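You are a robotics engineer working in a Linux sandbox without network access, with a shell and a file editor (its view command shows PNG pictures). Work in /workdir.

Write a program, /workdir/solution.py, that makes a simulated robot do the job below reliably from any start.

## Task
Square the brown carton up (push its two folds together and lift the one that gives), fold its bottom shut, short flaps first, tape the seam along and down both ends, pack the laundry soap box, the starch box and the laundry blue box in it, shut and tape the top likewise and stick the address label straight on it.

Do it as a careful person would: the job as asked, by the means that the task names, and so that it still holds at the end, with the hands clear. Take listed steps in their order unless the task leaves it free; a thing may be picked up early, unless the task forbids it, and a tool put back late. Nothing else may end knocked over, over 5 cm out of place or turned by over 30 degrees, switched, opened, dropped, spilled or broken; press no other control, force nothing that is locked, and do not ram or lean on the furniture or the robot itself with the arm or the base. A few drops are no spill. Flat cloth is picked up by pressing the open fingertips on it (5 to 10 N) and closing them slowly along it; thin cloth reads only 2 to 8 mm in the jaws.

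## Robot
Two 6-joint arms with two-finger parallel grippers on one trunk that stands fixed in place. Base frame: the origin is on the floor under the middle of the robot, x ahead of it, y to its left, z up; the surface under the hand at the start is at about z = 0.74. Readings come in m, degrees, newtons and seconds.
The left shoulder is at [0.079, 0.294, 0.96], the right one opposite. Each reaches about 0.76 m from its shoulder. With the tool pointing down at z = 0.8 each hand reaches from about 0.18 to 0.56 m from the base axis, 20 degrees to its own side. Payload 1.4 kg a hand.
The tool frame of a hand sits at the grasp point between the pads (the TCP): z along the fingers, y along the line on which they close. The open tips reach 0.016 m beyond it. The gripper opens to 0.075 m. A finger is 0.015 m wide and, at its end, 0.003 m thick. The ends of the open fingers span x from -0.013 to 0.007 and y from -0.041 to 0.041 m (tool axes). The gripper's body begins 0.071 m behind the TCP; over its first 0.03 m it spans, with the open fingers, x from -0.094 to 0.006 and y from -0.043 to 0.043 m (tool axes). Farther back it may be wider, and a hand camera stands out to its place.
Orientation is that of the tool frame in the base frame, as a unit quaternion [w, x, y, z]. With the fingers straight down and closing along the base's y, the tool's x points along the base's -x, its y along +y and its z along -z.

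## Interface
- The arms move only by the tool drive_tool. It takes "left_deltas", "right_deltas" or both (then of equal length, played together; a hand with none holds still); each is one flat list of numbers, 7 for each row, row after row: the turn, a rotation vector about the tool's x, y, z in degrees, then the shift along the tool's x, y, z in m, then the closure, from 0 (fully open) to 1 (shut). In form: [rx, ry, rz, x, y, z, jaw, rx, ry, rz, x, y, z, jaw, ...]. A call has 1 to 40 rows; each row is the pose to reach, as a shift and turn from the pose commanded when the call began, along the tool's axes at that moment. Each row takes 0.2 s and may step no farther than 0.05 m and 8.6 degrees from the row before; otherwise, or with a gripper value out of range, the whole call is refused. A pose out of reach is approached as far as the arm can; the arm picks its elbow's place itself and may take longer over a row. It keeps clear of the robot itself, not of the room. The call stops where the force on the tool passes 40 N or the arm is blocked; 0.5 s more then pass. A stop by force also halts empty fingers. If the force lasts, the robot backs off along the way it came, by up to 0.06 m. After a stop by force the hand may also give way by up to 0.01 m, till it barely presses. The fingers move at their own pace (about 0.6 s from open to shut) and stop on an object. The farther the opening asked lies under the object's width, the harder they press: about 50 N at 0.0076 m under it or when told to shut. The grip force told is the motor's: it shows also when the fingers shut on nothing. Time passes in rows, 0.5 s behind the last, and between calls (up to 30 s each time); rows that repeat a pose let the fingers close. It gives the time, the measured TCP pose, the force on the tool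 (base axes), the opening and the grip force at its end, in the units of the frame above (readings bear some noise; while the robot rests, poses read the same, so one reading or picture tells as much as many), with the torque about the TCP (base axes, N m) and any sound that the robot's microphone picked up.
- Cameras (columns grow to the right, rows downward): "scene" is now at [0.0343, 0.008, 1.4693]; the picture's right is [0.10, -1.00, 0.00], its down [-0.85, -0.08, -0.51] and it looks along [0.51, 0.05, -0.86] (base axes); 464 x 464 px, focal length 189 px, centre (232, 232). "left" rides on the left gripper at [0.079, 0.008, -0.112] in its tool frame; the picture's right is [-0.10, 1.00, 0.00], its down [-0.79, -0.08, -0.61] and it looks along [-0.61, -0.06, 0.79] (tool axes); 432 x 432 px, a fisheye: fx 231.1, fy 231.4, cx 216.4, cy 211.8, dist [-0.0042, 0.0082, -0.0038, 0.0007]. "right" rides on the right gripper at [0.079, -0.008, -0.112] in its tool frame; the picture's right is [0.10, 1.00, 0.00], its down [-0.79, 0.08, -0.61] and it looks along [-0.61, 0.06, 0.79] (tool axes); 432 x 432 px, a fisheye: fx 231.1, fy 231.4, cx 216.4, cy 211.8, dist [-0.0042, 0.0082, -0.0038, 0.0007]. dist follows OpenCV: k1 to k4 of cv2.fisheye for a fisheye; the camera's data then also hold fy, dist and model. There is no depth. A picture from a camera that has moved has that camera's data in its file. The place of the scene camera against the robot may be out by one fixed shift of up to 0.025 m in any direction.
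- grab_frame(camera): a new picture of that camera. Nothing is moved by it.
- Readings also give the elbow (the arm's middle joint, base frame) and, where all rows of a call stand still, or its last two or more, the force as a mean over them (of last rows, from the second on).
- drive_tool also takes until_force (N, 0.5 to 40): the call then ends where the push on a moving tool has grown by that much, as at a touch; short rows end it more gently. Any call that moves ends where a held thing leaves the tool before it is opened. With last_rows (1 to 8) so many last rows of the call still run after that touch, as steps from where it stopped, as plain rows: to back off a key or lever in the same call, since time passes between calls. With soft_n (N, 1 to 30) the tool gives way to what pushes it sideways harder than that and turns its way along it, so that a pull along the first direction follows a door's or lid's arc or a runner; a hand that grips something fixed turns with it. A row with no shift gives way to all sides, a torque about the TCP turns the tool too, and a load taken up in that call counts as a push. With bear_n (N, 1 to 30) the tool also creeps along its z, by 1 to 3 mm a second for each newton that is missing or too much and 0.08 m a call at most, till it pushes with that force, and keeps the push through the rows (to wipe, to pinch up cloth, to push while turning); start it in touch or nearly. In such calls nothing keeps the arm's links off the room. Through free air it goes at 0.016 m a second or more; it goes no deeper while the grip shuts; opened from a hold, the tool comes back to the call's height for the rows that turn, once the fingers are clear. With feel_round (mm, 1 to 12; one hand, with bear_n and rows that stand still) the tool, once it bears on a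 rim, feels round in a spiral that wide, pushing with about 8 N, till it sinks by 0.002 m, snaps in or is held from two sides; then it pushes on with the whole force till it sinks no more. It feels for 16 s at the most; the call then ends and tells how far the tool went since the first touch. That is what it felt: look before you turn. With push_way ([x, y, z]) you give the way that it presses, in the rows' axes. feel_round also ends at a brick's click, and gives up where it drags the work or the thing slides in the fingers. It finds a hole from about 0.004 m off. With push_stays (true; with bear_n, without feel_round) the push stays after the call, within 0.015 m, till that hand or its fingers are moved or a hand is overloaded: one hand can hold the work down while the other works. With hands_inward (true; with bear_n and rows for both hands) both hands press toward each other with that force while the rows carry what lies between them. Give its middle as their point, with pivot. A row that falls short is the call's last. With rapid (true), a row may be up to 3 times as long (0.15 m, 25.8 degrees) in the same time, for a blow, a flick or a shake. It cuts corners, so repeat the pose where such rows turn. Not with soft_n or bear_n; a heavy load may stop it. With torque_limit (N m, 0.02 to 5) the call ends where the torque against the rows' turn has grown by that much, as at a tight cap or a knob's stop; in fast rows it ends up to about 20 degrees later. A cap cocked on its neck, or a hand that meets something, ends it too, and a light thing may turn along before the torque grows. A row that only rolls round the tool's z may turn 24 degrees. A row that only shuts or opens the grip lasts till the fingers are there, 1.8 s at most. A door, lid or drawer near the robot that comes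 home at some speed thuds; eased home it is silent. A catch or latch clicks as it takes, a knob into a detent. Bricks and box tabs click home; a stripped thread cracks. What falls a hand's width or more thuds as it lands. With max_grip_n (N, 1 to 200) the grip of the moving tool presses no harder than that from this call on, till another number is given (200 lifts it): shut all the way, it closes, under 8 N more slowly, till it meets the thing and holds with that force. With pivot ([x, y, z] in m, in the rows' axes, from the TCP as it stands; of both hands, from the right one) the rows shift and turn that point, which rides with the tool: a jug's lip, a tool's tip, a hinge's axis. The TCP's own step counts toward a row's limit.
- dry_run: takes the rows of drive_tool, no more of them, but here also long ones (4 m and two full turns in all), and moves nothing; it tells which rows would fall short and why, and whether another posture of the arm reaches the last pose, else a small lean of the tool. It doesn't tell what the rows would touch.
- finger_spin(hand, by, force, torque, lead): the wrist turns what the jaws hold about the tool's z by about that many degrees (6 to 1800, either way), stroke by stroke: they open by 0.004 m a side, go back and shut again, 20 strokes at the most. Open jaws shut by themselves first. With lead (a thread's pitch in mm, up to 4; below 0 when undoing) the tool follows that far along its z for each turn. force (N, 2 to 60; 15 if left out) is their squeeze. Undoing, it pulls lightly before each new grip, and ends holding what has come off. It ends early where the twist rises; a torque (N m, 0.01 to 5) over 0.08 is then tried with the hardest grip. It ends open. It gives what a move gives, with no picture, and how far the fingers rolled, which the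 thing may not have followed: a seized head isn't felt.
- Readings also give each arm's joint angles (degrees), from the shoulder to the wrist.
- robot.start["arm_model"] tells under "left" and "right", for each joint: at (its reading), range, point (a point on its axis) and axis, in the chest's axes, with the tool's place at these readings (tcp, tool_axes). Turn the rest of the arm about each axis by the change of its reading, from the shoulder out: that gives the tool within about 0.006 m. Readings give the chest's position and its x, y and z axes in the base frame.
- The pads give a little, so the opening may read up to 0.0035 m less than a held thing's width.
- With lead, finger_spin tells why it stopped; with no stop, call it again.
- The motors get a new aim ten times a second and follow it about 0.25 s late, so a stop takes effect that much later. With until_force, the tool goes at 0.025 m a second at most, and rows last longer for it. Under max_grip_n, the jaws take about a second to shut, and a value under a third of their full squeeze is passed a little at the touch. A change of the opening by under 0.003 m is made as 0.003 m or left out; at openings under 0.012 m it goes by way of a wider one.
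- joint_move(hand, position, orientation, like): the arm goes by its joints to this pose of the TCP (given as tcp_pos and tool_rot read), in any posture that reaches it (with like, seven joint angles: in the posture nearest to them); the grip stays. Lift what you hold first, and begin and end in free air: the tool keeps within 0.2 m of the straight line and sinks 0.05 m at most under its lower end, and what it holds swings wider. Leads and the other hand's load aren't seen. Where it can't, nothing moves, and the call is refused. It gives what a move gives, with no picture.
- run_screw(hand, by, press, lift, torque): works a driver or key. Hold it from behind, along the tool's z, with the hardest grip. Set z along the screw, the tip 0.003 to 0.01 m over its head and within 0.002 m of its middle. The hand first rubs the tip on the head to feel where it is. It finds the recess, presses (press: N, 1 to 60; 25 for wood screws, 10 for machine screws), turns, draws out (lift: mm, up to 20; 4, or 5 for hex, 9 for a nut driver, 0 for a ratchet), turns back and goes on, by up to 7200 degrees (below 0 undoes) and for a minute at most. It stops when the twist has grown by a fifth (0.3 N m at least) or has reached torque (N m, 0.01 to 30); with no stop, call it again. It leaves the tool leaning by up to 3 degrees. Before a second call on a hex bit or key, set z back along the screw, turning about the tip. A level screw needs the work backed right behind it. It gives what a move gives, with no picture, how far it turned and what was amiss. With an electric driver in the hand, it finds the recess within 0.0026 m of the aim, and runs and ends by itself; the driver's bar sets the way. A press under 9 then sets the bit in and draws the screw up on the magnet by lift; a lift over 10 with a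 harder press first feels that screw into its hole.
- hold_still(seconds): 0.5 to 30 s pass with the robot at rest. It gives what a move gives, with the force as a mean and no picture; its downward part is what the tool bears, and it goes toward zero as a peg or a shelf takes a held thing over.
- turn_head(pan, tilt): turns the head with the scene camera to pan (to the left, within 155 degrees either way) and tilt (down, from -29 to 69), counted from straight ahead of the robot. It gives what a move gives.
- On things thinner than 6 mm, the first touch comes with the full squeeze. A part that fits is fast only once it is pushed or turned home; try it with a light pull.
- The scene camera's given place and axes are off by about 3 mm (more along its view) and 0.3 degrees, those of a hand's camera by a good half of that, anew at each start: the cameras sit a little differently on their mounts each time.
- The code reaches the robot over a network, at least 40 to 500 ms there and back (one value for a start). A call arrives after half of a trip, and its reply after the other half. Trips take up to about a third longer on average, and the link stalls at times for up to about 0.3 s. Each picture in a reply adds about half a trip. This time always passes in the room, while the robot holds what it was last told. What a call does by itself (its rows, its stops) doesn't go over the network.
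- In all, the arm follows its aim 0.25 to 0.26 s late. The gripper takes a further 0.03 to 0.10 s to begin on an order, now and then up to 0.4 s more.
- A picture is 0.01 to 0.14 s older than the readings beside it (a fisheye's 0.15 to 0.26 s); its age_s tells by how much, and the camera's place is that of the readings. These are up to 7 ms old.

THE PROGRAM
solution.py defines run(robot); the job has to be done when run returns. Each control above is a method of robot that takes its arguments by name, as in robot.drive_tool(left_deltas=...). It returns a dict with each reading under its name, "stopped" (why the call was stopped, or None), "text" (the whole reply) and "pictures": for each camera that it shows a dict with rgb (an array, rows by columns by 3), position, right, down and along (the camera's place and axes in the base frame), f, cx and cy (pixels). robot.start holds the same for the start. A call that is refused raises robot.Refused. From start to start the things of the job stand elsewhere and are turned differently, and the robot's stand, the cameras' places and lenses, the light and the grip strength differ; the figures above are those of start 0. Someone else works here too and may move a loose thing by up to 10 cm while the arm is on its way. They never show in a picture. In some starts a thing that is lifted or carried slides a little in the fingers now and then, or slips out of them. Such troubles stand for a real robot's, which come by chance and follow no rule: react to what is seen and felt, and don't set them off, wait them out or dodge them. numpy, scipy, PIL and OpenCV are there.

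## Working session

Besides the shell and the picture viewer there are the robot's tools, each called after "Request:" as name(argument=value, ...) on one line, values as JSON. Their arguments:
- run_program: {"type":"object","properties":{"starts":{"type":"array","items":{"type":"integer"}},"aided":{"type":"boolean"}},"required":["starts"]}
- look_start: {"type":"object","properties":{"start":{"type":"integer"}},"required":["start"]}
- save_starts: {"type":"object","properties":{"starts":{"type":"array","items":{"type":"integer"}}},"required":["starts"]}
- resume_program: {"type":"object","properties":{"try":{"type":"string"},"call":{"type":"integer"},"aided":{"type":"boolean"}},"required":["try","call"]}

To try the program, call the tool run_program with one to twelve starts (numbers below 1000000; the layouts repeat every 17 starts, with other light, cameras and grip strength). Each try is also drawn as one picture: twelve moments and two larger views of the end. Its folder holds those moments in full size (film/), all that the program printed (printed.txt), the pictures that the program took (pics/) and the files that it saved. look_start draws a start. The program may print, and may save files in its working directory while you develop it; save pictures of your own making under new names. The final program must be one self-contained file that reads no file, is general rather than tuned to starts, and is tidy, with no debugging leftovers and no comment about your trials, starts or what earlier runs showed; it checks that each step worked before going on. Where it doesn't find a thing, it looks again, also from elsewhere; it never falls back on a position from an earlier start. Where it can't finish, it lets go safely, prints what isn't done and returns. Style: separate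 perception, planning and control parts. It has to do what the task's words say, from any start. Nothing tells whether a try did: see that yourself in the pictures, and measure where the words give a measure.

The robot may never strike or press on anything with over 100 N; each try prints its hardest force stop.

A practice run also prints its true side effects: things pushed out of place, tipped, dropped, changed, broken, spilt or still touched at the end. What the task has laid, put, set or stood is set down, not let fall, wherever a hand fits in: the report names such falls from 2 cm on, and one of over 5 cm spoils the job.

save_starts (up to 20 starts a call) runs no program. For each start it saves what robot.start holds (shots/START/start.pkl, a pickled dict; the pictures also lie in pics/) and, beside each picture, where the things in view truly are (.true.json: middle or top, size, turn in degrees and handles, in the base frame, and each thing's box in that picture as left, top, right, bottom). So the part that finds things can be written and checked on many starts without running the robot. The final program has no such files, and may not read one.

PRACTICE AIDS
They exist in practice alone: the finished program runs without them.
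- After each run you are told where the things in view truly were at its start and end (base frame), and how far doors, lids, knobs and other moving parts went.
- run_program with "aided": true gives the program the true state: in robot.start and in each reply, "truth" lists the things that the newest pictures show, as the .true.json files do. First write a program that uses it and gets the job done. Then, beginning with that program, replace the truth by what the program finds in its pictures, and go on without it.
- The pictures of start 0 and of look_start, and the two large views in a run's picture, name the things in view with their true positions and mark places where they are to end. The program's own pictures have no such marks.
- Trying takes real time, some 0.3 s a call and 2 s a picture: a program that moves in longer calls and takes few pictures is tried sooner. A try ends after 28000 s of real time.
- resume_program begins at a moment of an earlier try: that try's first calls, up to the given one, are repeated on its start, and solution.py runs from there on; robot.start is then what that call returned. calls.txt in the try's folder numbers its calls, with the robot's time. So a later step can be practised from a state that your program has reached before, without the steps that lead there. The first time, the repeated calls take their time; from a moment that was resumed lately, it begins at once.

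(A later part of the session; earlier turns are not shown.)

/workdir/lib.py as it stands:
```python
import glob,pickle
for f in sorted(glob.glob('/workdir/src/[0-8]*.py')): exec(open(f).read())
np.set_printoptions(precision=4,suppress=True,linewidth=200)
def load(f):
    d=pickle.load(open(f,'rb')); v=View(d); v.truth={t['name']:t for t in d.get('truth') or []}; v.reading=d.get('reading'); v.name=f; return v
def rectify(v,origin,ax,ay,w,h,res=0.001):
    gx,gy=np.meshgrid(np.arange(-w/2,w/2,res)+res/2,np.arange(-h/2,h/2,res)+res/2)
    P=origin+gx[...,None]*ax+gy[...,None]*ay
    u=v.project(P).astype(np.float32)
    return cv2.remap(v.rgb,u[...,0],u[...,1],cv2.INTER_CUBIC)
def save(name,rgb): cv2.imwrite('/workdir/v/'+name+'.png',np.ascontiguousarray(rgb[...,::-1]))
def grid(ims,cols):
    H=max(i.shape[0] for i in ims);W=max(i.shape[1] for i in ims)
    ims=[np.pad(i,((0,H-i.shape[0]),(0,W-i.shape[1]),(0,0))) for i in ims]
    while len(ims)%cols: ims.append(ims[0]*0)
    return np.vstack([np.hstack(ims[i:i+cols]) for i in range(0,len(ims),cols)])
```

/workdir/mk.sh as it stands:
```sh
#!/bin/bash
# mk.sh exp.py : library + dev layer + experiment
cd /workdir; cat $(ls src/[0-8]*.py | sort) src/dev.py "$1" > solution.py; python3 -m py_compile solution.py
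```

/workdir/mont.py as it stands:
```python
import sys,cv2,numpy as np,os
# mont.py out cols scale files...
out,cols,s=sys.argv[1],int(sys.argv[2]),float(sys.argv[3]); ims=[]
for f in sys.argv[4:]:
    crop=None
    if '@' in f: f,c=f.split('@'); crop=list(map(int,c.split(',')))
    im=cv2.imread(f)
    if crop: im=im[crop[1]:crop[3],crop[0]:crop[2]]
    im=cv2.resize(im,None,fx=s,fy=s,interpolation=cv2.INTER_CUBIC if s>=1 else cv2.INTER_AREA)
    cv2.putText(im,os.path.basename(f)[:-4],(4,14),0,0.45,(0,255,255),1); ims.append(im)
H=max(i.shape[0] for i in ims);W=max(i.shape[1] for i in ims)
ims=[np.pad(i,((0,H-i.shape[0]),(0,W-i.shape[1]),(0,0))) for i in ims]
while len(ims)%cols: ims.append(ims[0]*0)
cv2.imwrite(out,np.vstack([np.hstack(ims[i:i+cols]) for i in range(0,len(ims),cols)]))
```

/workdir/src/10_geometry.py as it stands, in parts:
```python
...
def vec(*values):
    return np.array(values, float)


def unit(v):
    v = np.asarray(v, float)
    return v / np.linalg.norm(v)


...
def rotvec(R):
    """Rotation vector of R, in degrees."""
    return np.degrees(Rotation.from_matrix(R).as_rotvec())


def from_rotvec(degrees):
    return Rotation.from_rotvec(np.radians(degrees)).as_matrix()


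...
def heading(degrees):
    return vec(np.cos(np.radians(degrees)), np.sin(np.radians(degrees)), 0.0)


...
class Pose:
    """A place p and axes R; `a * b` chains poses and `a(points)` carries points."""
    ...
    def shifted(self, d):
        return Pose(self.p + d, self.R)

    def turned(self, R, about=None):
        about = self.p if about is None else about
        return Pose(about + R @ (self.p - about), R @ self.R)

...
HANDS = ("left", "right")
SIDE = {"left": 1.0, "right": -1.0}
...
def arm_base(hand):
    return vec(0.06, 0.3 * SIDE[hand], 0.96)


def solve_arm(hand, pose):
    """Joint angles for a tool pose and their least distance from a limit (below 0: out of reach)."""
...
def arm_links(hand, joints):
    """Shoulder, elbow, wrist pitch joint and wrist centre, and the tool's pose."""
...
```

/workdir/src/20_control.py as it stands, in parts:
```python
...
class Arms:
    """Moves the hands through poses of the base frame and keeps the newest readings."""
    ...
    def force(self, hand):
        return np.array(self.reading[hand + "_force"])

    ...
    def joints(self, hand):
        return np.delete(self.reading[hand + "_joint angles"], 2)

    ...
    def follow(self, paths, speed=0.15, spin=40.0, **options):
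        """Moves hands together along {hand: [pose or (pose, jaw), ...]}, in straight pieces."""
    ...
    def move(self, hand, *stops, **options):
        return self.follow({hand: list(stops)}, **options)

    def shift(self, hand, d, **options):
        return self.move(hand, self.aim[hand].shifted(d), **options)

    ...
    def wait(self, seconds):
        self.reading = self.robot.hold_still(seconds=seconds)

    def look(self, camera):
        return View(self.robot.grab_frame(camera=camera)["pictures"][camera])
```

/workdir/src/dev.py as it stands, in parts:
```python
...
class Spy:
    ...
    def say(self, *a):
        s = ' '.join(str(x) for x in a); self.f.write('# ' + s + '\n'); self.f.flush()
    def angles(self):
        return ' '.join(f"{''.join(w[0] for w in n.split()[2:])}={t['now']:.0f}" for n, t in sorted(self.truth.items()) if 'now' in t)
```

```bash
cd /workdir; cat > t3.py <<'E'
from lib import *
D=pickle.load(open('armerr.pkl','rb'))
def axes(h,j):
    L,T=arm_links(h,j); out=heading(-SIDE[h]*j[0]); ac=np.cross(Z,out)
    d=unit(L[3]-L[2]); 
    return L,T,[-SIDE[h]*Z,ac,ac,ac,SIDE[h]*np.cross(d,ac),-SIDE[h]*T.R[:,2]],[arm_base(h),L[0],L[1],L[2],L[3],L[3]]
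def torques(h,j):
    L,T,A,O=axes(h,j)
    ms=[(1,1.47,(L[0]+L[1])/2),(2,0.98,(L[1]+L[2])/2),(3,0.47,(L[2]+L[3])/2),(4,0.4,L[3]),(5,0.75,T(vec(-0.035,0,-0.1)))]
    return np.array([sum(A[i]@np.cross(c-O[i],-9.81*m*Z) for k,m,c in ms if k>=i) for i in range(6)])
def fitm(h,rows,use):
    tq=np.array([torques(h,r[1]) for r in rows]); J=np.array([r[1] for r in rows])
    dj=np.sign(np.diff(J,axis=0,prepend=J[:1]))
    def pred(x,i):
        j=J[i]+x[:6]
        if 'flex' in use: j=j+x[6:12]*tq[i]
        if 'lash' in use: j=j+x[12:18]*np.tanh(tq[i]/0.03)
        if 'dir' in use: j=j+x[30:36]*dj[i]
        if 'gain' in use: j=j+x[36:42]*(J[i]-J.mean(0))/90
        T=arm_links(h,j)[1]
        if 'tool' in use: T=T*Pose(x[18:21]/1000,from_rotvec(x[21:24]))
        if 'base' in use: T=T.turned(from_rotvec(x[27:30]),arm_base(h)).shifted(x[24:27]/1000)
        return T
    def res(x):
        e=[]
        for i,r in enumerate(rows):
            T=pred(x,i); e+=[*(T.p-r[4])*1000,*rotvec(T.R@r[5].T)*4]
        return np.r_[e,x*0.1]
    x=least_squares(res,np.zeros(42),loss='soft_l1').x; e=res(x)[:-42].reshape(-1,6)
    return x,e
for run,R in D.items():
    for h in HANDS:
        rows=[r for r in R if r[0]==h and r[6]>90 and r[7]<0.33]
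        print(run,h,len(rows))
        for use in [(),('tool','base'),('tool','base','flex'),('tool','base','flex','lash'),('tool','base','flex','lash','dir'),('tool','base','flex','lash','gain')]:
            x,e=fitm(h,rows,use)
            print('  ',','.join(u[:2] for u in use).ljust(16),np.round(np.sqrt((e**2).mean(0))/[1,1,1,4,4,4],2), end='')
            if len(use)==4: print('\n      off',np.round(x[:6],1),'flex',np.round(x[6:12],2),'lash',np.round(x[12:18],2),'\n      tool',np.round(x[18:24],1),'base',np.round(x[24:30],1),end='')
            if 'dir' in use: print(' dir',np.round(x[30:36],2),end='')
            if 'gain' in use: print(' gain',np.round(x[36:],2),end='')
            print()
E
time python3 t3.py
```

```text
runs/006_start0 left 22
                    [4.65 4.88 2.94 0.69 0.32 0.5 ]
   to,ba            [1.63 2.39 1.35 0.27 0.35 0.35]
   to,ba,fl         [1.64 2.37 1.38 0.28 0.33 0.31]
   to,ba,fl,la      [1.66 2.38 1.38 0.28 0.32 0.3 ]
      off [ 0.3 -0.6  0.2  1.2  0.1 -0.6] flex [-0.    0.04  0.03  0.34  0.4   0.11] lash [-0.   -0.57  0.21  1.23  0.07 -0.17] 
      tool [-0.9  0.3  4.   0.1 -0.1  0.3] base [16.2  2.8  2.6  0.9  0.2 -0.3]
   to,ba,fl,la,di   [1.64 2.41 1.32 0.28 0.32 0.29] dir [ 0.06 -0.03  0.03  0.02  0.03 -0.11]
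   to,ba,fl,la,ga   [1.58 2.4  1.34 0.28 0.32 0.29] gain [ 0.94  3.17  0.19 -0.21 -0.98 -0.13]
runs/006_start0 right 22
                    [4.26 3.08 3.69 0.39 0.81 0.45]
   to,ba            [2.42 3.84 3.32 0.43 0.76 0.49]
   to,ba,fl         [2.4  3.79 3.39 0.44 0.55 0.47]
   to,ba,fl,la      [2.39 3.8  3.4  0.44 0.55 0.46]
      off [-0.7  0.5  0.7 -1.  -1.6  2.6] flex [-0.   -0.11 -0.32  0.57 -0.83  0.06] lash [-0.    0.49  0.71 -0.    0.07 -0.18] 
      tool [-2.5  2.3  8.1  0.2  0.2  0.8] base [-8.1 -2.2  6.2  0.3  0.1 -0.7]
   to,ba,fl,la,di   [2.44 3.8  3.28 0.43 0.56 0.45] dir [ 0.11 -0.06 -0.18 -0.09  0.02 -0.11]
   to,ba,fl,la,ga   [1.89 3.63 3.17 0.4  0.58 0.47] gain [  0.36 -10.7   -1.8   -1.54   0.13  -0.21]
runs/006_start12 left 22
                    [2.24 2.25 1.27 0.39 0.33 0.38]
   to,ba            [1.49 1.82 1.22 0.2  0.33 0.35]
   to,ba,fl         [1.6  1.77 1.22 0.21 0.29 0.28]
   to,ba,fl,la      [1.62 1.79 1.2  0.21 0.28 0.27]
      off [ 0.1 -0.4  0.3  0.3 -1.   1.4] flex [ 0.    0.05  0.02  0.44  0.87 -1.64] lash [-0.   -0.42  0.27  0.3   0.1  -0.11] 
      tool [-0.6  0.5  3.4 -0.   0.2 -1.8] base [ 8.6  5.5  4.   0.6 -0.3 -0.1]
   to,ba,fl,la,di   [1.53 1.6  1.18 0.25 0.28 0.23] dir [ 0.12  0.02  0.02  0.01 -0.01 -0.14]
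   to,ba,fl,la,ga   [1.52 1.66 1.11 0.2  0.31 0.26] gain [ 1.53  4.7   0.13 -0.15 -1.34 -0.15]
runs/006_start12 right 21
                    [5.48 6.2  6.05 0.55 0.9  0.75]
   to,ba            [3.5  5.1  4.42 0.45 1.   0.56]
   to,ba,fl         [3.67 4.9  4.22 0.56 0.87 0.55]
   to,ba,fl,la      [3.74 5.02 4.25 0.57 0.82 0.53]
      off [-0.4  1.6  0.6 -2.2  0.4 -2.4] flex [ 0.   -0.1  -0.58  0.9  -2.28  4.21] lash [-0.    0.06  0.63  0.06  0.47 -0.56] 
      tool [ 1.7 -2.1  6.2 -0.3 -0.3 -0.7] base [-14.7   6.    9.    0.5   0.5  -0.4]
   to,ba,fl,la,di   [3.63 4.9  3.81 0.56 0.87 0.53] dir [ 0.07 -0.43 -0.06  0.21  0.22 -0.11]
   to,ba,fl,la,ga   [3.68 4.89 4.33 0.57 0.78 0.51] gain [-0.14  6.19 -0.87  1.63  0.98 -0.17]
runs/006_start9 left 19
                    [7.91 4.24 2.18 0.49 0.67 0.71]
   to,ba            [1.88 2.04 1.23 0.29 0.34 0.38]
   to,ba,fl         [1.94 1.84 1.25 0.3  0.32 0.35]
   to,ba,fl,la      [2.01 1.86 1.24 0.31 0.29 0.34]
      off [ 1.  -0.8 -0.4  2.8  2.3 -0.6] flex [ 0.    0.06  0.13  0.44 -0.82 -2.78] lash [-0.    0.03 -0.38 -0.05  0.2  -0.13] 
      tool [-1.4  1.3 -2.4  0.1  0.1 -0.4] base [21.1  1.   1.1  0.8 -0.3 -1. ]
   to,ba,fl,la,di   [1.98 1.85 1.2  0.31 0.3  0.35] dir [ 0.03  0.02 -0.04 -0.07  0.01 -0.05]
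   to,ba,fl,la,ga   [1.97 1.75 1.25 0.33 0.3  0.33] gain [ 0.27 -3.21  0.6   0.76 -0.14  0.09]
runs/006_start9 right 20
                    [14.15  4.61  3.42  1.06  0.53  0.33]
   to,ba            [1.39 1.21 1.2  0.31 0.26 0.31]
   to,ba,fl         [1.26 1.23 1.07 0.36 0.28 0.27]
   to,ba,fl,la      [1.25 1.3  1.1  0.33 0.28 0.27]
      off [-0.4  0.  -0.   4.8  1.  -0.4] flex [-0.    0.04  0.21  0.01  0.86  1.55] lash [ 0.    0.03 -0.    0.09  0.02 -0.04] 
      tool [-2.6 -0.1 -0.4  0.2 -0.1 -0.3] base [19.7  4.3 -4.7  1.2 -1.4 -0.4]
   to,ba,fl,la,di   [1.34 1.41 1.02 0.29 0.26 0.27] dir [-0.04 -0.01 -0.02 -0.18 -0.09 -0.03]
   to,ba,fl,la,ga   [1.19 1.35 1.   0.28 0.26 0.28] gain [-0.13  4.56  0.7   0.31 -1.75 -0.04]
real	1m6.456s
user	1m54.026s
sys	0m0.036s
```

```bash
cd /workdir; cat > t4.py <<'E'
exec(open('t3.py').read().split('for run,R in D')[0])
for run,h in [('runs/006_start12','right'),('runs/006_start0','right')]:
    rows=[r for r in D[run] if r[0]==h]
    x,e=fitm(h,rows,('tool','base'))
    u,s,vt=np.linalg.svd(e); print(s/np.sqrt(len(e)))
    for r,ee in sorted(zip(rows,e),key=lambda a:a[0][1][5]):
        R=r[3]
        print(np.round(r[1]).astype(int),'tq',np.round(torques(h,r[1])[3:],2),'tool dp',np.round(R.T@(r[4]-r[2])*1000,0),'dr',np.round(rotvec(R.T@r[5]),1),'res',np.round(R.T@ee[:3],0),np.round(R.T@ee[3:]/4,1))
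E
python3 t4.py
```

```text
[6.1358 5.5786 2.776  1.6152 1.0213 0.7227]
[ 40  15 102  63 121 -98] tq [ 0.02 -0.31 -0.  ] tool dp [-5. -1. -9.] dr [ 2.9  0.9 -0.5] res [ 5. -9.  0.] [-1.4 -0.8 -0.7]
[ 74  14 120  71 145 -61] tq [-0.56 -0.39 -0.  ] tool dp [ -6. -10. -11.] dr [0.8 0.1 0.3] res [ 8. -1. -0.] [ 0.2 -0.9 -0.7]
[-19 -18 138  23  52 -37] tq [ 0.82  0.21 -0.  ] tool dp [-6. -7. -3.] dr [ 1.1 -1.5 -3.3] res [-3.  1. -3.] [ 0.1 -0.1 -0.1]
[-45  33  87  82  42 -30] tq [-0.58  0.31 -0.05] tool dp [  1. -12.   3.] dr [ 0.3 -1.9 -4.6] res [ 3.  2. -4.] [0.1 0.4 0.7]
[ 27  26  76  74 107 -27] tq [ 0.02 -0.17  0.02] tool dp [-7. -1. -6.] dr [ 1.2 -1.8 -1.4] res [ 1. -3.  2.] [-0.5 -0.4 -0.2]
[ 15  36  67  76  97 -25] tq [-0.05 -0.08  0.01] tool dp [-1.  0. -2.] dr [ 1.6 -2.8 -1.7] res [-3. -3.  0.] [-1.1  0.5 -0.5]
[ 56  12 104  61 128 -24] tq [ 0.01 -0.32  0.04] tool dp [-15.   4.  -5.] dr [ 2.1 -0.6 -0.3] res [  7. -11.  -4.] [-1.5 -1.3 -0.6]
[ 21  -5 116  44 102 -17] tq [ 0.57 -0.11  0.02] tool dp [-8. -8. -6.] dr [-0.3 -2.2 -2. ] res [-1.  4. -1.] [ 0.8 -0.1  0.4]
[ 64  10 132  37 142 -17] tq [-0.04 -0.4   0.05] tool dp [ 0. -9. -9.] dr [-0.1 -2.3 -0.7] res [-8.  1. -1.] [0.4 0.7 0.3]
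[-19 -13 133  32  60 -13] tq [ 0.63  0.2  -0.02] tool dp [-7. -5. -2.] dr [ 0.4 -2.1 -3.2] res [ 1.  2. -4.] [-0.  -0.1 -0. ]
[ 28   9 116  30 114  -3] tq [ 0.57 -0.18  0.03] tool dp [-9. -8. -6.] dr [-1.  -1.5 -1.7] res [ 0.  5. -1.] [ 1.  -0.8  0.5]
[-42  16 118  40  39   2] tq [ 0.08  0.38 -0.05] tool dp [ 1. -6. -3.] dr [-0.4 -1.5 -4.3] res [-0. -0. -1.] [ 0.3 -0.3  0.5]
[ 34  11  95  59 118  16] tq [ 0.31 -0.21  0.02] tool dp [-10.  -3.  -6.] dr [-1.4 -1.5 -1.6] res [2. 3. 0.] [ 0.7 -0.8  0.5]
[ 53  14  80  79 129  24] tq [ 0.12 -0.28  0.03] tool dp [-13.  -6. -11.] dr [-1.9 -0.8 -1.3] res [4. 7. 3.] [ 1.  -1.3  0.6]
[-14 -12 121  37  76  29] tq [ 0.75  0.13 -0.03] tool dp [-2. -3. -7.] dr [-1.2 -2.7 -2.6] res [-4.  3.  2.] [ 0.2  0.3 -0.1]
[-70 -11 151  48  36  46] tq [-0.21  0.42 -0.03] tool dp [ 1. -1. -7.] dr [-0.5 -1.4 -3.9] res [-3. -4. -1.] [-0.4 -0.2  0. ]
[-22 -18 122  51  74  72] tq [ 0.59  0.17 -0.03] tool dp [  7.   9. -12.] dr [-0.6 -2.3 -2.1] res [-10.  -7.   6.] [-1.5  1.  -0.7]
[-11 -24 141  29  82  72] tq [ 0.82  0.11 -0.04] tool dp [  8.   9. -11.] dr [-1.  -2.5 -1.9] res [-10.  -4.   3.] [-1.2  1.1 -0.5]
[  6 -54 161  26  94  81] tq [ 1.09  0.02 -0.05] tool dp [  9.  12. -10.] dr [-2.3 -2.3 -1.5] res [-9. -2. -0.] [-0.1  1.1 -0.4]
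[-39  13 111  59  52  94] tq [-0.07  0.35  0.01] tool dp [-8. -4. -4.] dr [-2.3  0.8 -3.9] res [5. 1. 0.] [ 0.2 -1.2  0.4]
[-28  36  83  77  69 103] tq [-0.38  0.23  0.02] tool dp [-6. -2. -0.] dr [-3.   0.8 -3.8] res [ 2. -1.  1.] [ 0.9 -0.8  0.6]
[ -3 -42 145  43  94 106] tq [ 0.86  0.03 -0.04] tool dp [ 13.   5. -15.] dr [-1.8 -1.  -1.7] res [-10.   1.   5.] [-0.6  0.8 -0.2]
[5.0316 4.0548 1.9441 1.0145 0.7821 0.6541]
[  57   -1  133   36  129 -105] tq [ 0.32 -0.35  0.  ] tool dp [-4.  9.  2.] dr [ 0.6 -1.   5. ] res [ 1. -0.  1.] [-0.1 -0.   0.2]
[ 60 -18 142  37 118 -94] tq [ 0.47 -0.27  0.02] tool dp [-3.  6.  0.] dr [ 0.  -0.9  5.1] res [-0.  1.  1.] [0.5 0.  0. ]
[ 52  29  82  76 120 -84] tq [-0.17 -0.3  -0.  ] tool dp [-2. 11.  4.] dr [ 0.8 -1.5  5.4] res [ 2. -1.  1.] [-0.7 -0.2 -0.3]
[-22 -14 107  75  46 -83] tq [0.3  0.29 0.01] tool dp [-2.  5. -2.] dr [ 1.8 -1.7  4.5] res [-1. -2. -1.] [-0.5  0.1 -0.5]
[ 52  34  85  64 111 -63] tq [-0.08 -0.23  0.01] tool dp [ 4. 10.  2.] dr [ 0.3 -2.   5. ] res [-3. -3.  1.] [-0.5  0.5  0.1]
[  2   9  81  75  66 -46] tq [ 0.36  0.15 -0.01] tool dp [ 0.  8. -2.] dr [ 0.6 -1.8  4.5] res [-1. -5. -0.] [-0.6 -0.  -0.1]
[  6 -29 146  15  68 -17] tq [ 1.04  0.11 -0.  ] tool dp [-3. -5.  1.] dr [-1.5 -0.8  4.5] res [-2.  8. -3.] [ 1.2 -0.3 -0.3]
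[-35  15 113  64  40 -16] tq [-0.34  0.35 -0.05] tool dp [-5.  2. -1.] dr [-1.8 -2.   3.7] res [ 1.  3. -2.] [0.2 0.4 0. ]
[ 33  24  87  59 101 -15] tq [ 0.2  -0.11  0.02] tool dp [0. 5. 1.] dr [-0.7 -0.8  5.1] res [-0. -3. -0.] [-0.5 -0.1 -0.1]
[ 27  41  59  81  97 -12] tq [-0.09 -0.07  0.01] tool dp [1. 1. 2.] dr [-1.2 -1.2  5.1] res [-1.  0.  0.] [-0.4  0.2 -0.3]
[ 66  29  80  76 127 -10] tq [-0.19 -0.3   0.04] tool dp [-4.  6.  4.] dr [-1.3  0.4  5.3] res [ 5. -2. -0.] [-0.3 -0.5 -0.1]
[ 39   2 109  49 108  -1] tq [ 0.45 -0.14  0.02] tool dp [-2.  2.  1.] dr [-1.3  0.2  4.8] res [ 1. -0.  0.] [ 0.2 -0.5  0.2]
[ 74  28 107  57 141   0] tq [-0.33 -0.37  0.05] tool dp [ 6. -0.  4.] dr [-2.5 -0.3  4.5] res [-4.  5.  0.] [0.8 0.9 0.6]
[ 28 -20 122  41  98   7] tq [ 0.84 -0.05  0.  ] tool dp [-4. -1.  1.] dr [-1.4  0.   4.6] res [ 0.  3. -2.] [ 0.5 -0.5  0.2]
[  4 -24 142  25  73   9] tq [ 0.84  0.12 -0.02] tool dp [-7.  0.  1.] dr [-1.3 -0.1  4.5] res [ 3.  4. -3.] [ 0.3 -0.6 -0. ]
[ 42  18 104  39 119  11] tq [ 0.41 -0.22  0.03] tool dp [-3. -6.  3.] dr [-2.5  1.1  4.3] res [ 1.  6. -1.] [ 1.4 -0.7  0.8]
[-30  -2 139  22  42  21] tq [ 0.4   0.35 -0.05] tool dp [-4.  5. -5.] dr [-1.7 -0.2  4.1] res [-1.  0.  1.] [ 0.  -0.4 -0.2]
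[-71  12 125  79  50  70] tq [-0.82  0.29  0.03] tool dp [-5.  5. -2.] dr [-1.9  2.6  3.7] res [ 1.  2. -2.] [ 0.4 -0.3  0.1]
[-24  21  94  72  60  87] tq [-0.18  0.3   0.01] tool dp [-7.  5. -5.] dr [-1.5  2.3  4. ] res [ 0. -0.  1.] [0.3 0.1 0.2]
[  3 -27 129  50  86  94] tq [ 0.72  0.09 -0.03] tool dp [ 4. 15. -8.] dr [1.4 0.3 5.1] res [-10. -10.   7.] [-2.1  1.2 -0.4]
[ 17 -29 143  31  98  95] tq [ 0.86 -0.   -0.04] tool dp [ 3. 11. -5.] dr [1.  0.1 5. ] res [-9. -5.  4.] [-1.5  1.1 -0.2]
[-41  21 104  75  41 110] tq [-0.42  0.38  0.04] tool dp [-4.  6. -7.] dr [-0.1  3.   3.3] res [ 0. -0.  0.] [ 0.  -0.1  0.5]
```

```bash
cd /workdir; cat > exp/e5.py <<'E'
def run(robot):
    S=Spy(robot); A=Arms(S)
    for i in range(4):
        A.shift('left',-0.005*Y,speed=0.02); A.look('left'); S.say(S.angles())
    R1=A.aim['right']
    def arc(a): return R1.shifted(vec(0,0.003+0.135*(1-np.cos(np.radians(a))),0.135*np.sin(np.radians(a))))
    for a0,a1 in [(0,10),(10,30),(30,60),(60,90)]:
        A.move('right',*[arc(a) for a in np.linspace(a0,a1,6)[1:]],speed=0.05)
        A.look('scene'); S.say(S.angles())
    A.look('left');A.look('right')
    A.move('right',*[arc(a).shifted(-0.02*Y) for a in np.linspace(90,40,6)[1:]],speed=0.08)
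    A.look('scene'); S.say(S.angles())
    A.wait(3)
    A.look('scene'); S.say(S.angles())
E
./mk.sh exp/e5.py; cat > lg.sh <<'E'
#!/bin/bash
# lg.sh [run] : compact log of newest run
R=${1:-$(ls -d /workdir/runs/* | tail -1)}; echo $R
grep -v "grab_frame\|!! stopped" $R/log.txt | sed -e "s/'position.*} t=/} t=/; s/_deltas//g; s/drive_tool //; s/stop=None//; s/the force on the tool changed.*/touch/; s/['{}]//g; s/, / /g" | awk '/^     /{sub(/^ +/," "); printf "%s",$0; next}{printf "\n%s",$0}END{print ""}' | cut -c1-${W:-260}
tail -n 12 $R/printed.txt | cut -c1-300
E
chmod +x lg.sh
```

```text
(no output)
```

Request:
resume_program(try="005_start0", call=22, aided=true)

```text
start 0: the program ran to its end; ended at 49 s after 22 calls; force stops 0; side effects: order carton right is still touched; order carton left is still touched; picture: runs/007_start0/film.png
truly, at the start (base frame, m): brown carton middle [0.445, -0.088, 0.742], turned -88.0 degrees; laundry soap box middle [0.358, 0.17, 0.755], turned -145.0 degrees; brown carton inside top [0.403, -0.09, 0.813], turned -88.0 degrees; starch box middle [0.535, 0.088, 0.758], turned -168.0 degrees; laundry blue box middle [0.346, 0.267, 0.757], turned 44.0 degrees; address label middle [0.499, 0.217, 0.815], turned -71.0 degrees; brown carton left bottom flap middle [0.364, -0.061, 0.748], turned to 0.0 degrees (shut 90.0, open 0.0); label feeder middle [0.523, 0.225, 0.777], turned -71.0 degrees; brown carton front bottom flap middle [0.361, -0.092, 0.742], turned to 0.0 degrees (shut 90.0, open 0.0); brown carton left wall middle [0.444, -0.058, 0.748], turned to 2.0 degrees (shut 90.0, open 0.0); brown carton back bottom flap middle [0.366, -0.231, 0.751], turned to 0.0 degrees (shut 90.0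, open 0.0); brown carton back wall middle [0.45, -0.228, 0.751], turned to 178.0 degrees (shut 90.0, open 0.0); brown carton left top flap middle [0.524, -0.055, 0.748], turned to 0.0 degrees (shut 90.0, open 0.0); brown carton front top flap middle [0.529, -0.085, 0.742], turned to 0.0 degrees (shut 90.0, open 0.0); brown carton back top flap middle [0.534, -0.225, 0.751], turned to 0.0 degrees (shut 90.0, open 0.0)
truly, at the end (base frame, m): brown carton middle [0.447, -0.082, 0.768], turned -87.0 degrees; laundry soap box middle [0.358, 0.17, 0.755], turned -145.0 degrees; brown carton inside top [0.405, -0.065, 0.837], turned -87.0 degrees; starch box middle [0.535, 0.088, 0.758], turned -168.0 degrees; laundry blue box middle [0.346, 0.267, 0.757], turned 44.0 degrees; address label middle [0.499, 0.217, 0.815], turned -71.0 degrees; brown carton left wall middle [0.446, -0.051, 0.766], turned to 2.1 degrees (shut 90.0, open 0.0); brown carton right wall middle [0.456, -0.245, 0.815], turned to 2.1 degrees (shut 90.0, open 0.0); brown carton right bottom flap middle [0.376, -0.249, 0.815], turned to -0.0 degrees (shut 90.0, open 0.0); brown carton left bottom flap middle [0.366, -0.055, 0.767], turned to 0.0 degrees (shut 90.0, open 0.0); brown carton back wall middle [0.454, -0.214, 0.813], turned to 177.9 degrees (shut 90.0, open 0.0); brown carton back bottom flap middle [0.37, -0.219, 0.814], turned to 0.0 degrees (shut 90.0, open 0.0); brown carton front bottom flap middle [0.364, -0.086, 0.768], turned to 0.1 degrees (shut 90.0, open 0.0); brown carton left top flap middle [0.526, -0.047, 0.766], turned to 0.0 degrees (shut 90.0, open 0.0); brown carton back top flap middle [0.538, -0.21, 0.813], turned to 0.0 degrees (shut 90.0, open 0.0); blue tape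 gun middle [0.489, -0.453, 0.769], turned 5.0 degrees
truly, parts that move: brown carton left bottom flap turns from 90 (shut) to 0 (open) degrees: 0 at the start, 0 to 0 on the way, 0 at the end; brown carton front bottom flap turns from 90 (shut) to 0 (open) degrees: 0 at the start, 0 to 0.1 on the way, 0.1 at the end; brown carton left wall turns from 90 (shut) to 0 (open) degrees: 2 at the start, 2 to 2.1 on the way, 2.1 at the end; brown carton back bottom flap turns from 90 (shut) to 0 (open) degrees: 0 at the start, 0 to 0 on the way, 0 at the end; brown carton back wall turns from 90 (shut) to 0 (open) degrees: 178 at the start, 177.9 to 178 on the way, 177.9 at the end; brown carton left top flap turns from 90 (shut) to 0 (open) degrees: 0 at the start, 0 to 0 on the way, 0 at the end; brown carton front top flap turns from 90 (shut) to 0 (open) degrees: 0 at the start, 0 to 0 on the way, 0 at the end; brown carton back top flap turns from 90 (shut) to 0 (open) degrees: 0 at the start, 0 to 0 on the way, 0 at the end
```

```bash
cd /workdir; ./lg.sh; K=$(ls -d runs/* | tail -1)/k; python3 mont.py v/a.png 4 1.6 $(for f in $K/*scene.png; do echo $f@130,110,380,340; done) $(ls $K/*left.png | tail -1)@90,40,340,270 $(ls $K/*right.png)@120,40,370,270
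```

```text
/workdir/runs/007_start0

1 left: 2 t=25.8  left p=[0.4186 0.0137 0.765] F=[-3.1 2.7 1.1] T=[-0.02 0.0 -0.02] o=0.0 g=36.0
# bbf=0 btf=0 bw=178 fbf=0 ftf=0 lbf=0 ltf=0 lw=2
3 left: 2 t=27.3  left p=[0.4182 0.0125 0.7629] F=[-1.2 5.1 3.6] T=[0.02 -0.03 -0.02] o=0.0 g=36.4
# bbf=0 btf=0 bw=178 fbf=0 ftf=0 lbf=0 ltf=0 lw=2
5 left: 2 t=28.8  left p=[0.4178 0.0113 0.7626] F=[-3.5 10.1 7.2] T=[0.03 -0.02 -0.07] o=0.0 g=36.3
# bbf=0 btf=0 bw=178 fbf=0 ftf=0 lbf=0 ltf=0 lw=2
7 left: 2 t=30.3  left p=[0.4176 0.0103 0.7621] F=[-2.6 12.9 13.0] T=[0.07 0.05 -0.03] o=0.0 g=35.8
# bbf=0 btf=0 bw=178 fbf=0 ftf=0 lbf=0 ltf=0 lw=2
9 right: 5 t=32.5  right p=[0.433 -0.3343 0.77] F=[1.2 -3.5 -2.4] T=[0.03 -0.07 0.0] o=0.0 g=36.7
# bbf=0 btf=0 bw=178 fbf=0 ftf=0 lbf=0 ltf=0 lw=2
11 right: 5 t=34.5  right p=[0.4376 -0.3251 0.8121] F=[2.7 -6.4 -0.8] T=[-0.05 -0.04 -0.04] o=0.0 g=36.6
# bbf=0 btf=0 bw=178 fbf=-0 ftf=0 lbf=0 ltf=0 lw=2
13 right: 10 t=37.6  right p=[0.455 -0.3058 0.8579] F=[2.4 -19.4 5.5] T=[-0.01 0.04 0.09] o=0.0 g=36.3
# bbf=0 btf=0 bw=178 fbf=0 ftf=0 lbf=0 ltf=0 lw=2
15 right: 10 t=40.7  right p=[0.5059 -0.267 0.8933] F=[9.1 -28.6 12.6] T=[-0.13 -0.02 0.05] o=0.0 g=36.5
# bbf=0 btf=0 bw=178 fbf=0 ftf=0 lbf=0 ltf=0 lw=2
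19 right: 11 t=44.7  right p=[0.4305 -0.3204 0.8369] F=[-2.2 1.3 -0.1] T=[-0.03 -0.02 -0.06] o=0.0 g=36.3
# bbf=0 btf=0 bw=178 fbf=0 ftf=0 lbf=0 ltf=0 lw=2 rbf=-0 rw=2
21 hold_still seconds: 3 t=48.9  left p=[0.4162 0.0123 0.7617] F=[-1.3 12.4 14.3] T=[0.24 0.14 -0.01] o=0.0 g=35.8 right p=[0.4306 -0.3207 0.837] F=[-2.3 -0.1 -0.2] T=[-0.01 0.0 -0.05] o=0.0 g=36.7
# bbf=0 btf=0 bw=178 fbf=0 ftf=0 lbf=0 ltf=0 lw=2 rbf=-0 rw=2
```

View /workdir/v/a.png

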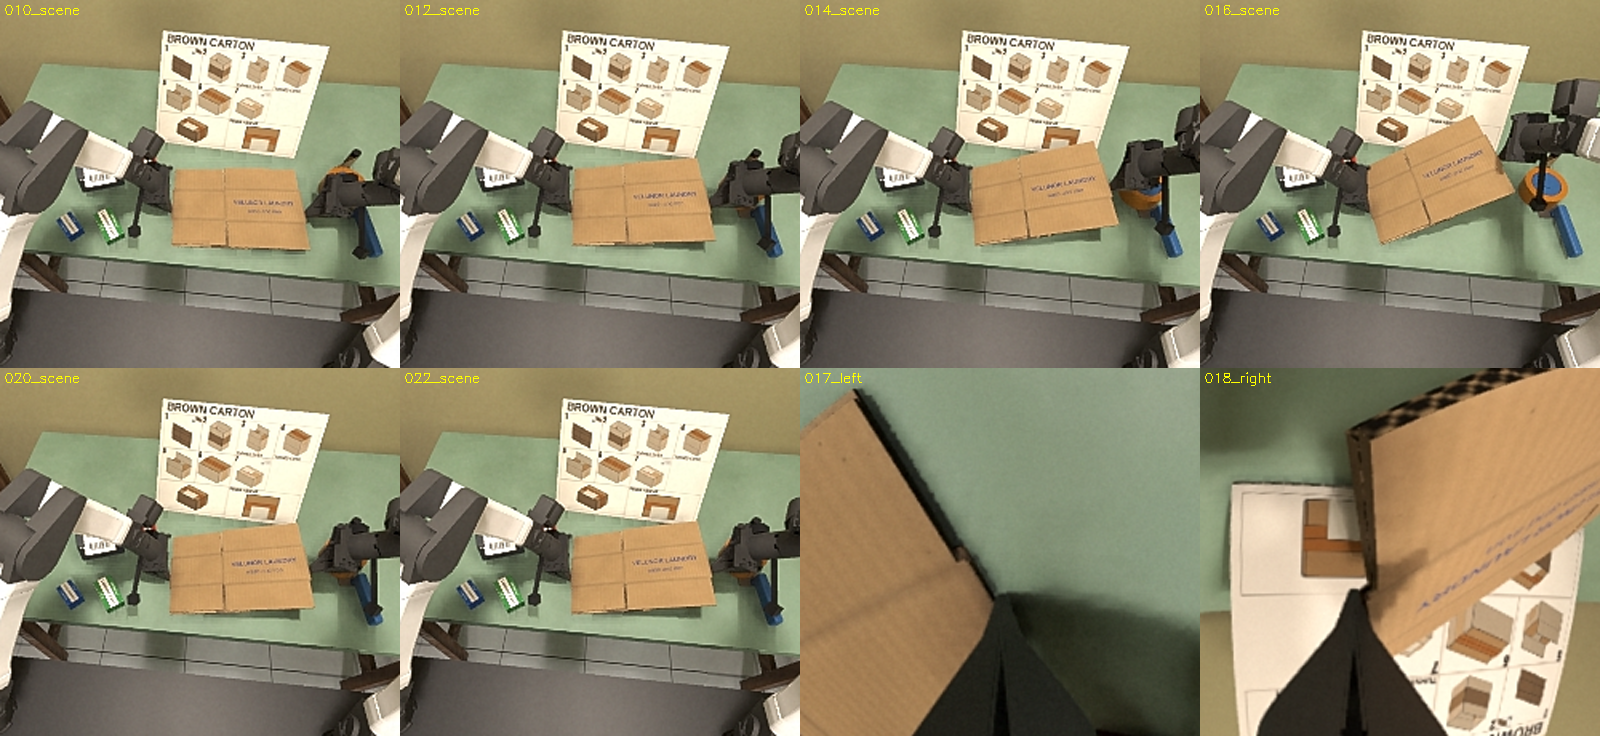

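```bash
cd /workdir; cat >> src/10_geometry.py <<'E'


def arm_jacobian(hand, joints):
    """Tool velocity and spin (6 x 6, base axes) for each joint's turning, per radian."""
    side = SIDE[hand]
    (shoulder, elbow, knuckle, wrist), tool = arm_links(hand, joints)
    across = np.cross(Z, heading(-side * joints[0]))
    axes = np.array([-side * Z, across, across, across, side * np.cross(unit(wrist - knuckle), across), -side * tool.R[:, 2]])
    points = np.array([arm_base(hand), shoulder, elbow, knuckle, wrist, wrist])
    return np.vstack([np.cross(axes, tool.p - points).T, axes.T])
E
cat >> src/dev.py <<'E'
    def fine(self):
        return ' '.join(f"{''.join(w[0] for w in n.split()[2:])}={t['now']:.1f}" for n, t in sorted(self.truth.items()) if 'now' in t)
def stiff(S, A, h):
    dq = A.joints(h) - solve_arm(h, A.aim[h])[0]
    tau = arm_jacobian(h, A.joints(h)).T @ np.r_[A.force(h), A.reading[h + '_wrist_torque']]
    S.say('K', h, np.round(dq, 2).tolist(), np.round(tau, 2).tolist())
E
cat > exp/e6.py <<'E'
def run(robot):
    S=Spy(robot); A=Arms(S)
    A.look('left'); A.look('right')
    L=A.aim['left'].shifted(-0.005*Y); R=A.aim['right']
    for h in (0.0,0.003,0.005,0.007):
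        A.follow({'left':[L],'right':[R.shifted(-0.012*Y),R.shifted(-0.012*Y+h*Z),R.shifted(h*Z)]}|{'left':[L,L,L]},speed=0.04)
        S.say('h',h)
        for d in (0.012,0.024,0.036):
            A.follow({'left':[L.shifted(-d*Y)],'right':[R.shifted(h*Z+d*Y)]},speed=0.02)
            S.say(S.fine()); stiff(S,A,'left'); stiff(S,A,'right')
        A.look('right')
        A.follow({'left':[L],'right':[R.shifted(h*Z)]},speed=0.05)
E
./mk.sh exp/e6.py
```

```text
(no output)
```

Request:
resume_program(try="005_start0", call=22, aided=true)

```text
start 0: the program ran to its end; ended at 56 s after 26 calls; force stops 0; side effects: order carton is still touched; order carton right is still touched; order carton left is still touched; picture: runs/008_start0/film.png
truly, at the start (base frame, m): brown carton middle [0.445, -0.088, 0.742], turned -88.0 degrees; laundry soap box middle [0.358, 0.17, 0.755], turned -145.0 degrees; brown carton inside top [0.403, -0.09, 0.813], turned -88.0 degrees; starch box middle [0.535, 0.088, 0.758], turned -168.0 degrees; laundry blue box middle [0.346, 0.267, 0.757], turned 44.0 degrees; address label middle [0.499, 0.217, 0.815], turned -71.0 degrees; brown carton left bottom flap middle [0.364, -0.061, 0.748], turned to 0.0 degrees (shut 90.0, open 0.0); label feeder middle [0.523, 0.225, 0.777], turned -71.0 degrees; brown carton front bottom flap middle [0.361, -0.092, 0.742], turned to 0.0 degrees (shut 90.0, open 0.0); brown carton left wall middle [0.444, -0.058, 0.748], turned to 2.0 degrees (shut 90.0, open 0.0); brown carton back bottom flap middle [0.366, -0.231, 0.751], turned to 0.0 degrees (shut 90.0, open 0.0); brown carton back wall middle [0.45, -0.228, 0.751], turned to 178.0 degrees (shut 90.0,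 open 0.0); brown carton left top flap middle [0.524, -0.055, 0.748], turned to 0.0 degrees (shut 90.0, open 0.0); brown carton front top flap middle [0.529, -0.085, 0.742], turned to 0.0 degrees (shut 90.0, open 0.0); brown carton back top flap middle [0.534, -0.225, 0.751], turned to 0.0 degrees (shut 90.0, open 0.0)
truly, at the end (base frame, m): brown carton middle [0.453, -0.088, 0.742], turned -90.0 degrees; laundry soap box middle [0.358, 0.17, 0.755], turned -145.0 degrees; brown carton inside top [0.41, -0.088, 0.814], turned -90.0 degrees; starch box middle [0.535, 0.088, 0.758], turned -168.0 degrees; laundry blue box middle [0.346, 0.267, 0.757], turned 44.0 degrees; address label middle [0.499, 0.217, 0.815], turned -71.0 degrees; brown carton left wall middle [0.452, -0.058, 0.748], turned to 2.0 degrees (shut 90.0, open 0.0); brown carton right wall middle [0.454, -0.258, 0.744], turned to 2.0 degrees (shut 90.0, open 0.0); brown carton left bottom flap middle [0.372, -0.059, 0.748], turned to 0.0 degrees (shut 90.0, open 0.0); brown carton right bottom flap middle [0.374, -0.259, 0.744], turned to 0.0 degrees (shut 90.0, open 0.0); brown carton back wall middle [0.454, -0.228, 0.751], turned to 178.0 degrees (shut 90.0, open 0.0); brown carton front bottom flap middle [0.369, -0.089, 0.742], turned to 0.0 degrees (shut 90.0, open 0.0); brown carton back bottom flap middle [0.37, -0.229, 0.751], turned to 0.0 degrees (shut 90.0, open 0.0); brown carton left top flap middle [0.532, -0.057, 0.748], turned to 0.0 degrees (shut 90.0, open 0.0); blue tape gun middle [0.489, -0.453, 0.769], turned 5.0 degrees; brown carton back top flap middle [0.538, -0.227, 0.751], turned to 0.0 degrees (shut 90.0, open 0.0)
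truly, parts that move: brown carton left bottom flap turns from 90 (shut) to 0 (open) degrees: 0 at the start, 0 to 0 on the way, 0 at the end; brown carton front bottom flap turns from 90 (shut) to 0 (open) degrees: 0 at the start, 0 to 0.1 on the way, 0 at the end; brown carton left wall turns from 90 (shut) to 0 (open) degrees: 2 at the start, 2 to 2 on the way, 2 at the end; brown carton back bottom flap turns from 90 (shut) to 0 (open) degrees: 0 at the start, 0 to 0 on the way, 0 at the end; brown carton back wall turns from 90 (shut) to 0 (open) degrees: 178 at the start, 178 to 178 on the way, 178 at the end; brown carton left top flap turns from 90 (shut) to 0 (open) degrees: 0 at the start, 0 to 0 on the way, 0 at the end; brown carton front top flap turns from 90 (shut) to 0 (open) degrees: 0 at the start, 0 to 0 on the way, 0 at the end; brown carton back top flap turns from 90 (shut) to 0 (open) degrees: 0 at the start, 0 to 0 on the way, 0 at the end
```

```bash
cd /workdir; ./lg.sh | sed 's/ T=[^o]*o=[^ ]* g=[^ ]*//g' | cut -c1-170; K=$(ls -d runs/* | tail -1)/k; python3 mont.py v/a.png 5 2 $(for f in $K/*right.png; do echo $f@150,100,300,250; done)
```

```text
/workdir/runs/008_start0

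3 left: 5 right: 5 t=27.2  left p=[0.4183 0.0123 0.7648] F=[0.0 1.3 0.6] right p=[0.4302 -0.3369 0.7503] F=[0.0 -3.3 2.2]
# h 0.0
4 left: 3 right: 3 t=28.5  left p=[0.4181 0.0099 0.7624] F=[-2.5 10.8 9.1] right p=[0.4305 -0.334 0.7501] F=[-2.6 -12.5 8.8]
# bbf=0.0 btf=0.0 bw=178.0 fbf=0.0 lbf=0.0 ltf=0.0 lw=2.0 rbf=-0.0 rw=2.0
# K left [-0.45 -0.31 0.13 1.77 1.62 -0.77] [-3.12 -2.42 0.65 0.94 0.25 -0.17]
# K right [-0.54 -0.59 -0.07 0.24 2.33 -0.61] [-4.7 -3.28 -1.99 -0.19 1.11 -0.25]
5 left: 3 right: 3 t=29.9  left p=[0.4174 0.0075 0.7615] F=[-3.6 18.9 18.2] right p=[0.4304 -0.3316 0.7494] F=[-4.7 -20.3 20.5]
# bbf=0.0 btf=0.0 bw=178.0 fbf=0.0 lbf=0.0 ltf=0.0 lw=2.0 rbf=-0.0 rw=2.0
# K left [-0.97 -0.79 0.0 4.2 2.69 -1.5] [-5.7 -5.35 0.35 1.49 0.54 -0.3]
# K right [-0.97 -1.06 -0.26 0.66 4.8 -1.2] [-7.61 -7.35 -4.05 -0.21 1.51 -0.38]
6 left: 3 right: 3 t=31.3  left p=[0.4177 0.0048 0.7604] F=[-3.1 25.1 26.5] right p=[0.4295 -0.3293 0.749] F=[-9.2 -25.8 28.0]
# bbf=0.0 btf=0.0 bw=178.0 fbf=0.0 lbf=0.0 ltf=0.0 lw=2.0 rbf=-0.0 rw=2.0
# K left [-1.34 -1.22 -0.2 6.63 4.37 -1.97] [-8.13 -8.31 -0.51 1.81 0.91 -0.32]
# K right [-1.42 -1.39 -0.43 1.44 7.32 -1.91] [-9.78 -9.28 -4.1 0.4 2.08 -0.47]
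8 left: 4 right: 4 t=33.2  left p=[0.4213 0.0121 0.7634] F=[3.2 -0.5 0.2] right p=[0.4304 -0.3366 0.7501] F=[-2.2 -1.0 2.3]
9 left: 5 right: 5 t=35.0  left p=[0.4212 0.0125 0.7634] F=[2.2 -0.8 0.4] right p=[0.4307 -0.3368 0.7512] F=[1.8 -3.6 -1.1]
# h 0.003
10 left: 3 right: 3 t=36.3  left p=[0.4198 0.0098 0.7624] F=[-1.3 10.7 8.2] right p=[0.4313 -0.334 0.7504] F=[-2.2 -11.4 7.1]
# bbf=0.0 btf=0.0 bw=178.0 fbf=0.0 lbf=0.0 ltf=0.0 lw=2.0 rbf=-0.0 rw=2.0
# K left [-0.45 -0.41 0.13 1.47 1.92 -0.47] [-3.48 -2.3 0.38 0.72 0.48 -0.2]
# K right [-0.34 -0.32 -0.15 -0.26 2.83 -0.71] [-4.3 -2.76 -1.78 -0.27 1.07 -0.27]
11 left: 3 right: 3 t=37.7  left p=[0.4192 0.0075 0.7616] F=[-2.1 19.2 18.5] right p=[0.4314 -0.3318 0.7503] F=[-3.8 -17.5 14.2]
# bbf=0.0 btf=0.0 bw=178.0 fbf=0.0 lbf=0.0 ltf=0.0 lw=2.0 rbf=-0.0 rw=2.0
# K left [-0.97 -0.79 0.0 3.9 3.09 -1.5] [-6.22 -5.73 -0.2 1.2 0.7 -0.36]
# K right [-0.87 -0.67 -0.34 0.36 5.1 -1.4] [-6.56 -5.2 -3.01 -0.26 1.56 -0.4]
12 left: 3 right: 3 t=39.0  left p=[0.4212 0.0044 0.7608] F=[-2.0 24.8 27.0] right p=[0.4313 -0.3296 0.7501] F=[-6.8 -23.3 22.6]
# bbf=0.0 btf=0.0 bw=178.0 fbf=0.1 lbf=0.0 ltf=0.0 lw=2.0 rbf=-0.0 rw=2.0
# K left [-1.34 -1.22 -0.1 5.73 4.97 -1.77] [-8.4 -8.79 -1.1 1.49 0.99 -0.32]
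# K right [-1.32 -1.2 -0.31 0.62 7.62 -2.01] [-8.85 -7.75 -3.84 0.03 2.05 -0.45]
14 left: 4 right: 4 t=40.9  left p=[0.4226 0.013 0.7636] F=[3.6 -0.6 -0.2] right p=[0.4304 -0.3368 0.7511] F=[-1.9 0.7 0.5]
15 left: 5 right: 5 t=42.7  left p=[0.4223 0.0131 0.7636] F=[2.5 0.3 0.1] right p=[0.4297 -0.3366 0.7535] F=[2.4 -3.7 -2.2]
# h 0.005
16 left: 3 right: 3 t=44.0  left p=[0.421 0.0103 0.7626] F=[-2.0 10.1 8.1] right p=[0.4325 -0.3343 0.7508] F=[1.2 -9.7 3.0]
# bbf=0.0 btf=0.0 bw=178.0 fbf=0.1 lbf=0.0 ltf=0.0 lw=2.0 rbf=-0.0 rw=2.0
# K left [-0.45 -0.41 0.13 1.27 2.12 -0.57] [-3.07 -2.21 0.52 0.78 0.36 -0.18]
# K right [-0.34 -0.11 -0.13 -0.79 2.83 -1.01] [-3.54 -1.9 -2.18 -0.89 1.06 -0.33]
17 left: 3 right: 3 t=45.4  left p=[0.4205 0.008 0.7616] F=[-1.8 19.1 19.3] right p=[0.4327 -0.3319 0.7504] F=[-2.1 -16.8 11.6]
# bbf=0.0 btf=0.0 bw=178.0 fbf=0.1 lbf=0.0 ltf=0.0 lw=2.0 rbf=0.0 rw=2.0
# K left [-0.97 -0.79 -0.1 3.8 3.29 -1.5] [-6.33 -6.17 -0.55 1.06 0.67 -0.31]
# K right [-0.77 -0.46 -0.22 -0.48 5.1 -1.7] [-6.26 -4.58 -3.12 -0.58 1.59 -0.44]
18 left: 3 right: 3 t=46.8  left p=[0.4197 0.0055 0.7606] F=[-3.0 25.6 27.6] right p=[0.4329 -0.3297 0.7502] F=[-6.1 -22.6 19.5]
# bbf=0.0 btf=0.0 bw=178.0 fbf=0.1 lbf=0.0 ltf=0.0 lw=2.0 rbf=0.0 rw=2.0
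# K left [-1.34 -1.32 -0.2 6.33 4.87 -2.07] [-8.38 -8.87 -0.84 1.67 0.97 -0.37]
# K right [-1.12 -0.97 -0.39 0.08 7.82 -2.41] [-8.51 -6.8 -3.51 -0.09 2.21 -0.58]
20 left: 4 right: 4 t=48.6  left p=[0.4212 0.0135 0.7635] F=[1.9 0.2 0.7] right p=[0.4301 -0.3368 0.7538] F=[-2.0 0.6 0.2]
21 left: 5 right: 5 t=50.4  left p=[0.421 0.0135 0.7636] F=[1.1 0.0 0.2] right p=[0.4301 -0.3364 0.7559] F=[0.2 -1.4 0.7]
# h 0.007
22 left: 3 right: 3 t=51.7  left p=[0.4195 0.0104 0.7625] F=[-1.7 10.8 9.5] right p=[0.4323 -0.3338 0.7527] F=[1.2 -8.1 1.2]
# bbf=0.0 btf=0.0 bw=178.0 fbf=0.0 lbf=0.0 ltf=0.0 lw=2.0 rbf=0.0 rw=2.0
# K left [-0.45 -0.41 0.13 1.67 2.12 -0.67] [-3.39 -2.79 0.21 0.71 0.39 -0.2]
# K right [-0.24 -0.29 0.3 -1.23 2.93 -1.11] [-2.93 -1.19 -1.69 -0.82 1.02 -0.33]
23 left: 3 right: 3 t=53.1  left p=[0.4189 0.0082 0.7618] F=[-2.0 18.9 17.6] right p=[0.4339 -0.3319 0.7511] F=[-1.6 -14.9 7.3]
# bbf=0.0 btf=0.0 bw=178.0 fbf=0.0 lbf=0.0 ltf=0.0 lw=2.0 rbf=0.0 rw=2.0
# K left [-0.97 -0.99 0.1 4.0 3.19 -1.5] [-6.21 -5.38 -0.06 1.22 0.8 -0.32]
# K right [-0.67 -0.34 -0.1 -1.02 5.2 -1.8] [-5.52 -3.11 -2.39 -0.61 1.7 -0.5]
24 left: 3 right: 3 t=54.4  left p=[0.4183 0.0057 0.7606] F=[-3.3 27.4 28.3] right p=[0.4339 -0.3297 0.7508] F=[-6.1 -19.4 16.1]
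# bbf=0.0 btf=0.0 bw=178.0 fbf=0.0 lbf=0.0 ltf=0.0 lw=2.0 rbf=0.0 rw=2.0
# K left [-1.34 -1.32 -0.2 6.73 4.77 -2.07] [-8.93 -8.88 -0.5 1.94 1.16 -0.42]
# K right [-1.02 -0.75 -0.37 -0.46 7.92 -2.51] [-7.39 -5.52 -2.64 0.04 2.0 -0.51]
26 left: 4 right: 4 t=56.4  left p=[0.4207 0.0131 0.7633] F=[2.9 -0.4 1.3] right p=[0.4308 -0.3368 0.7561] F=[-2.4 0.7 0.6]
```

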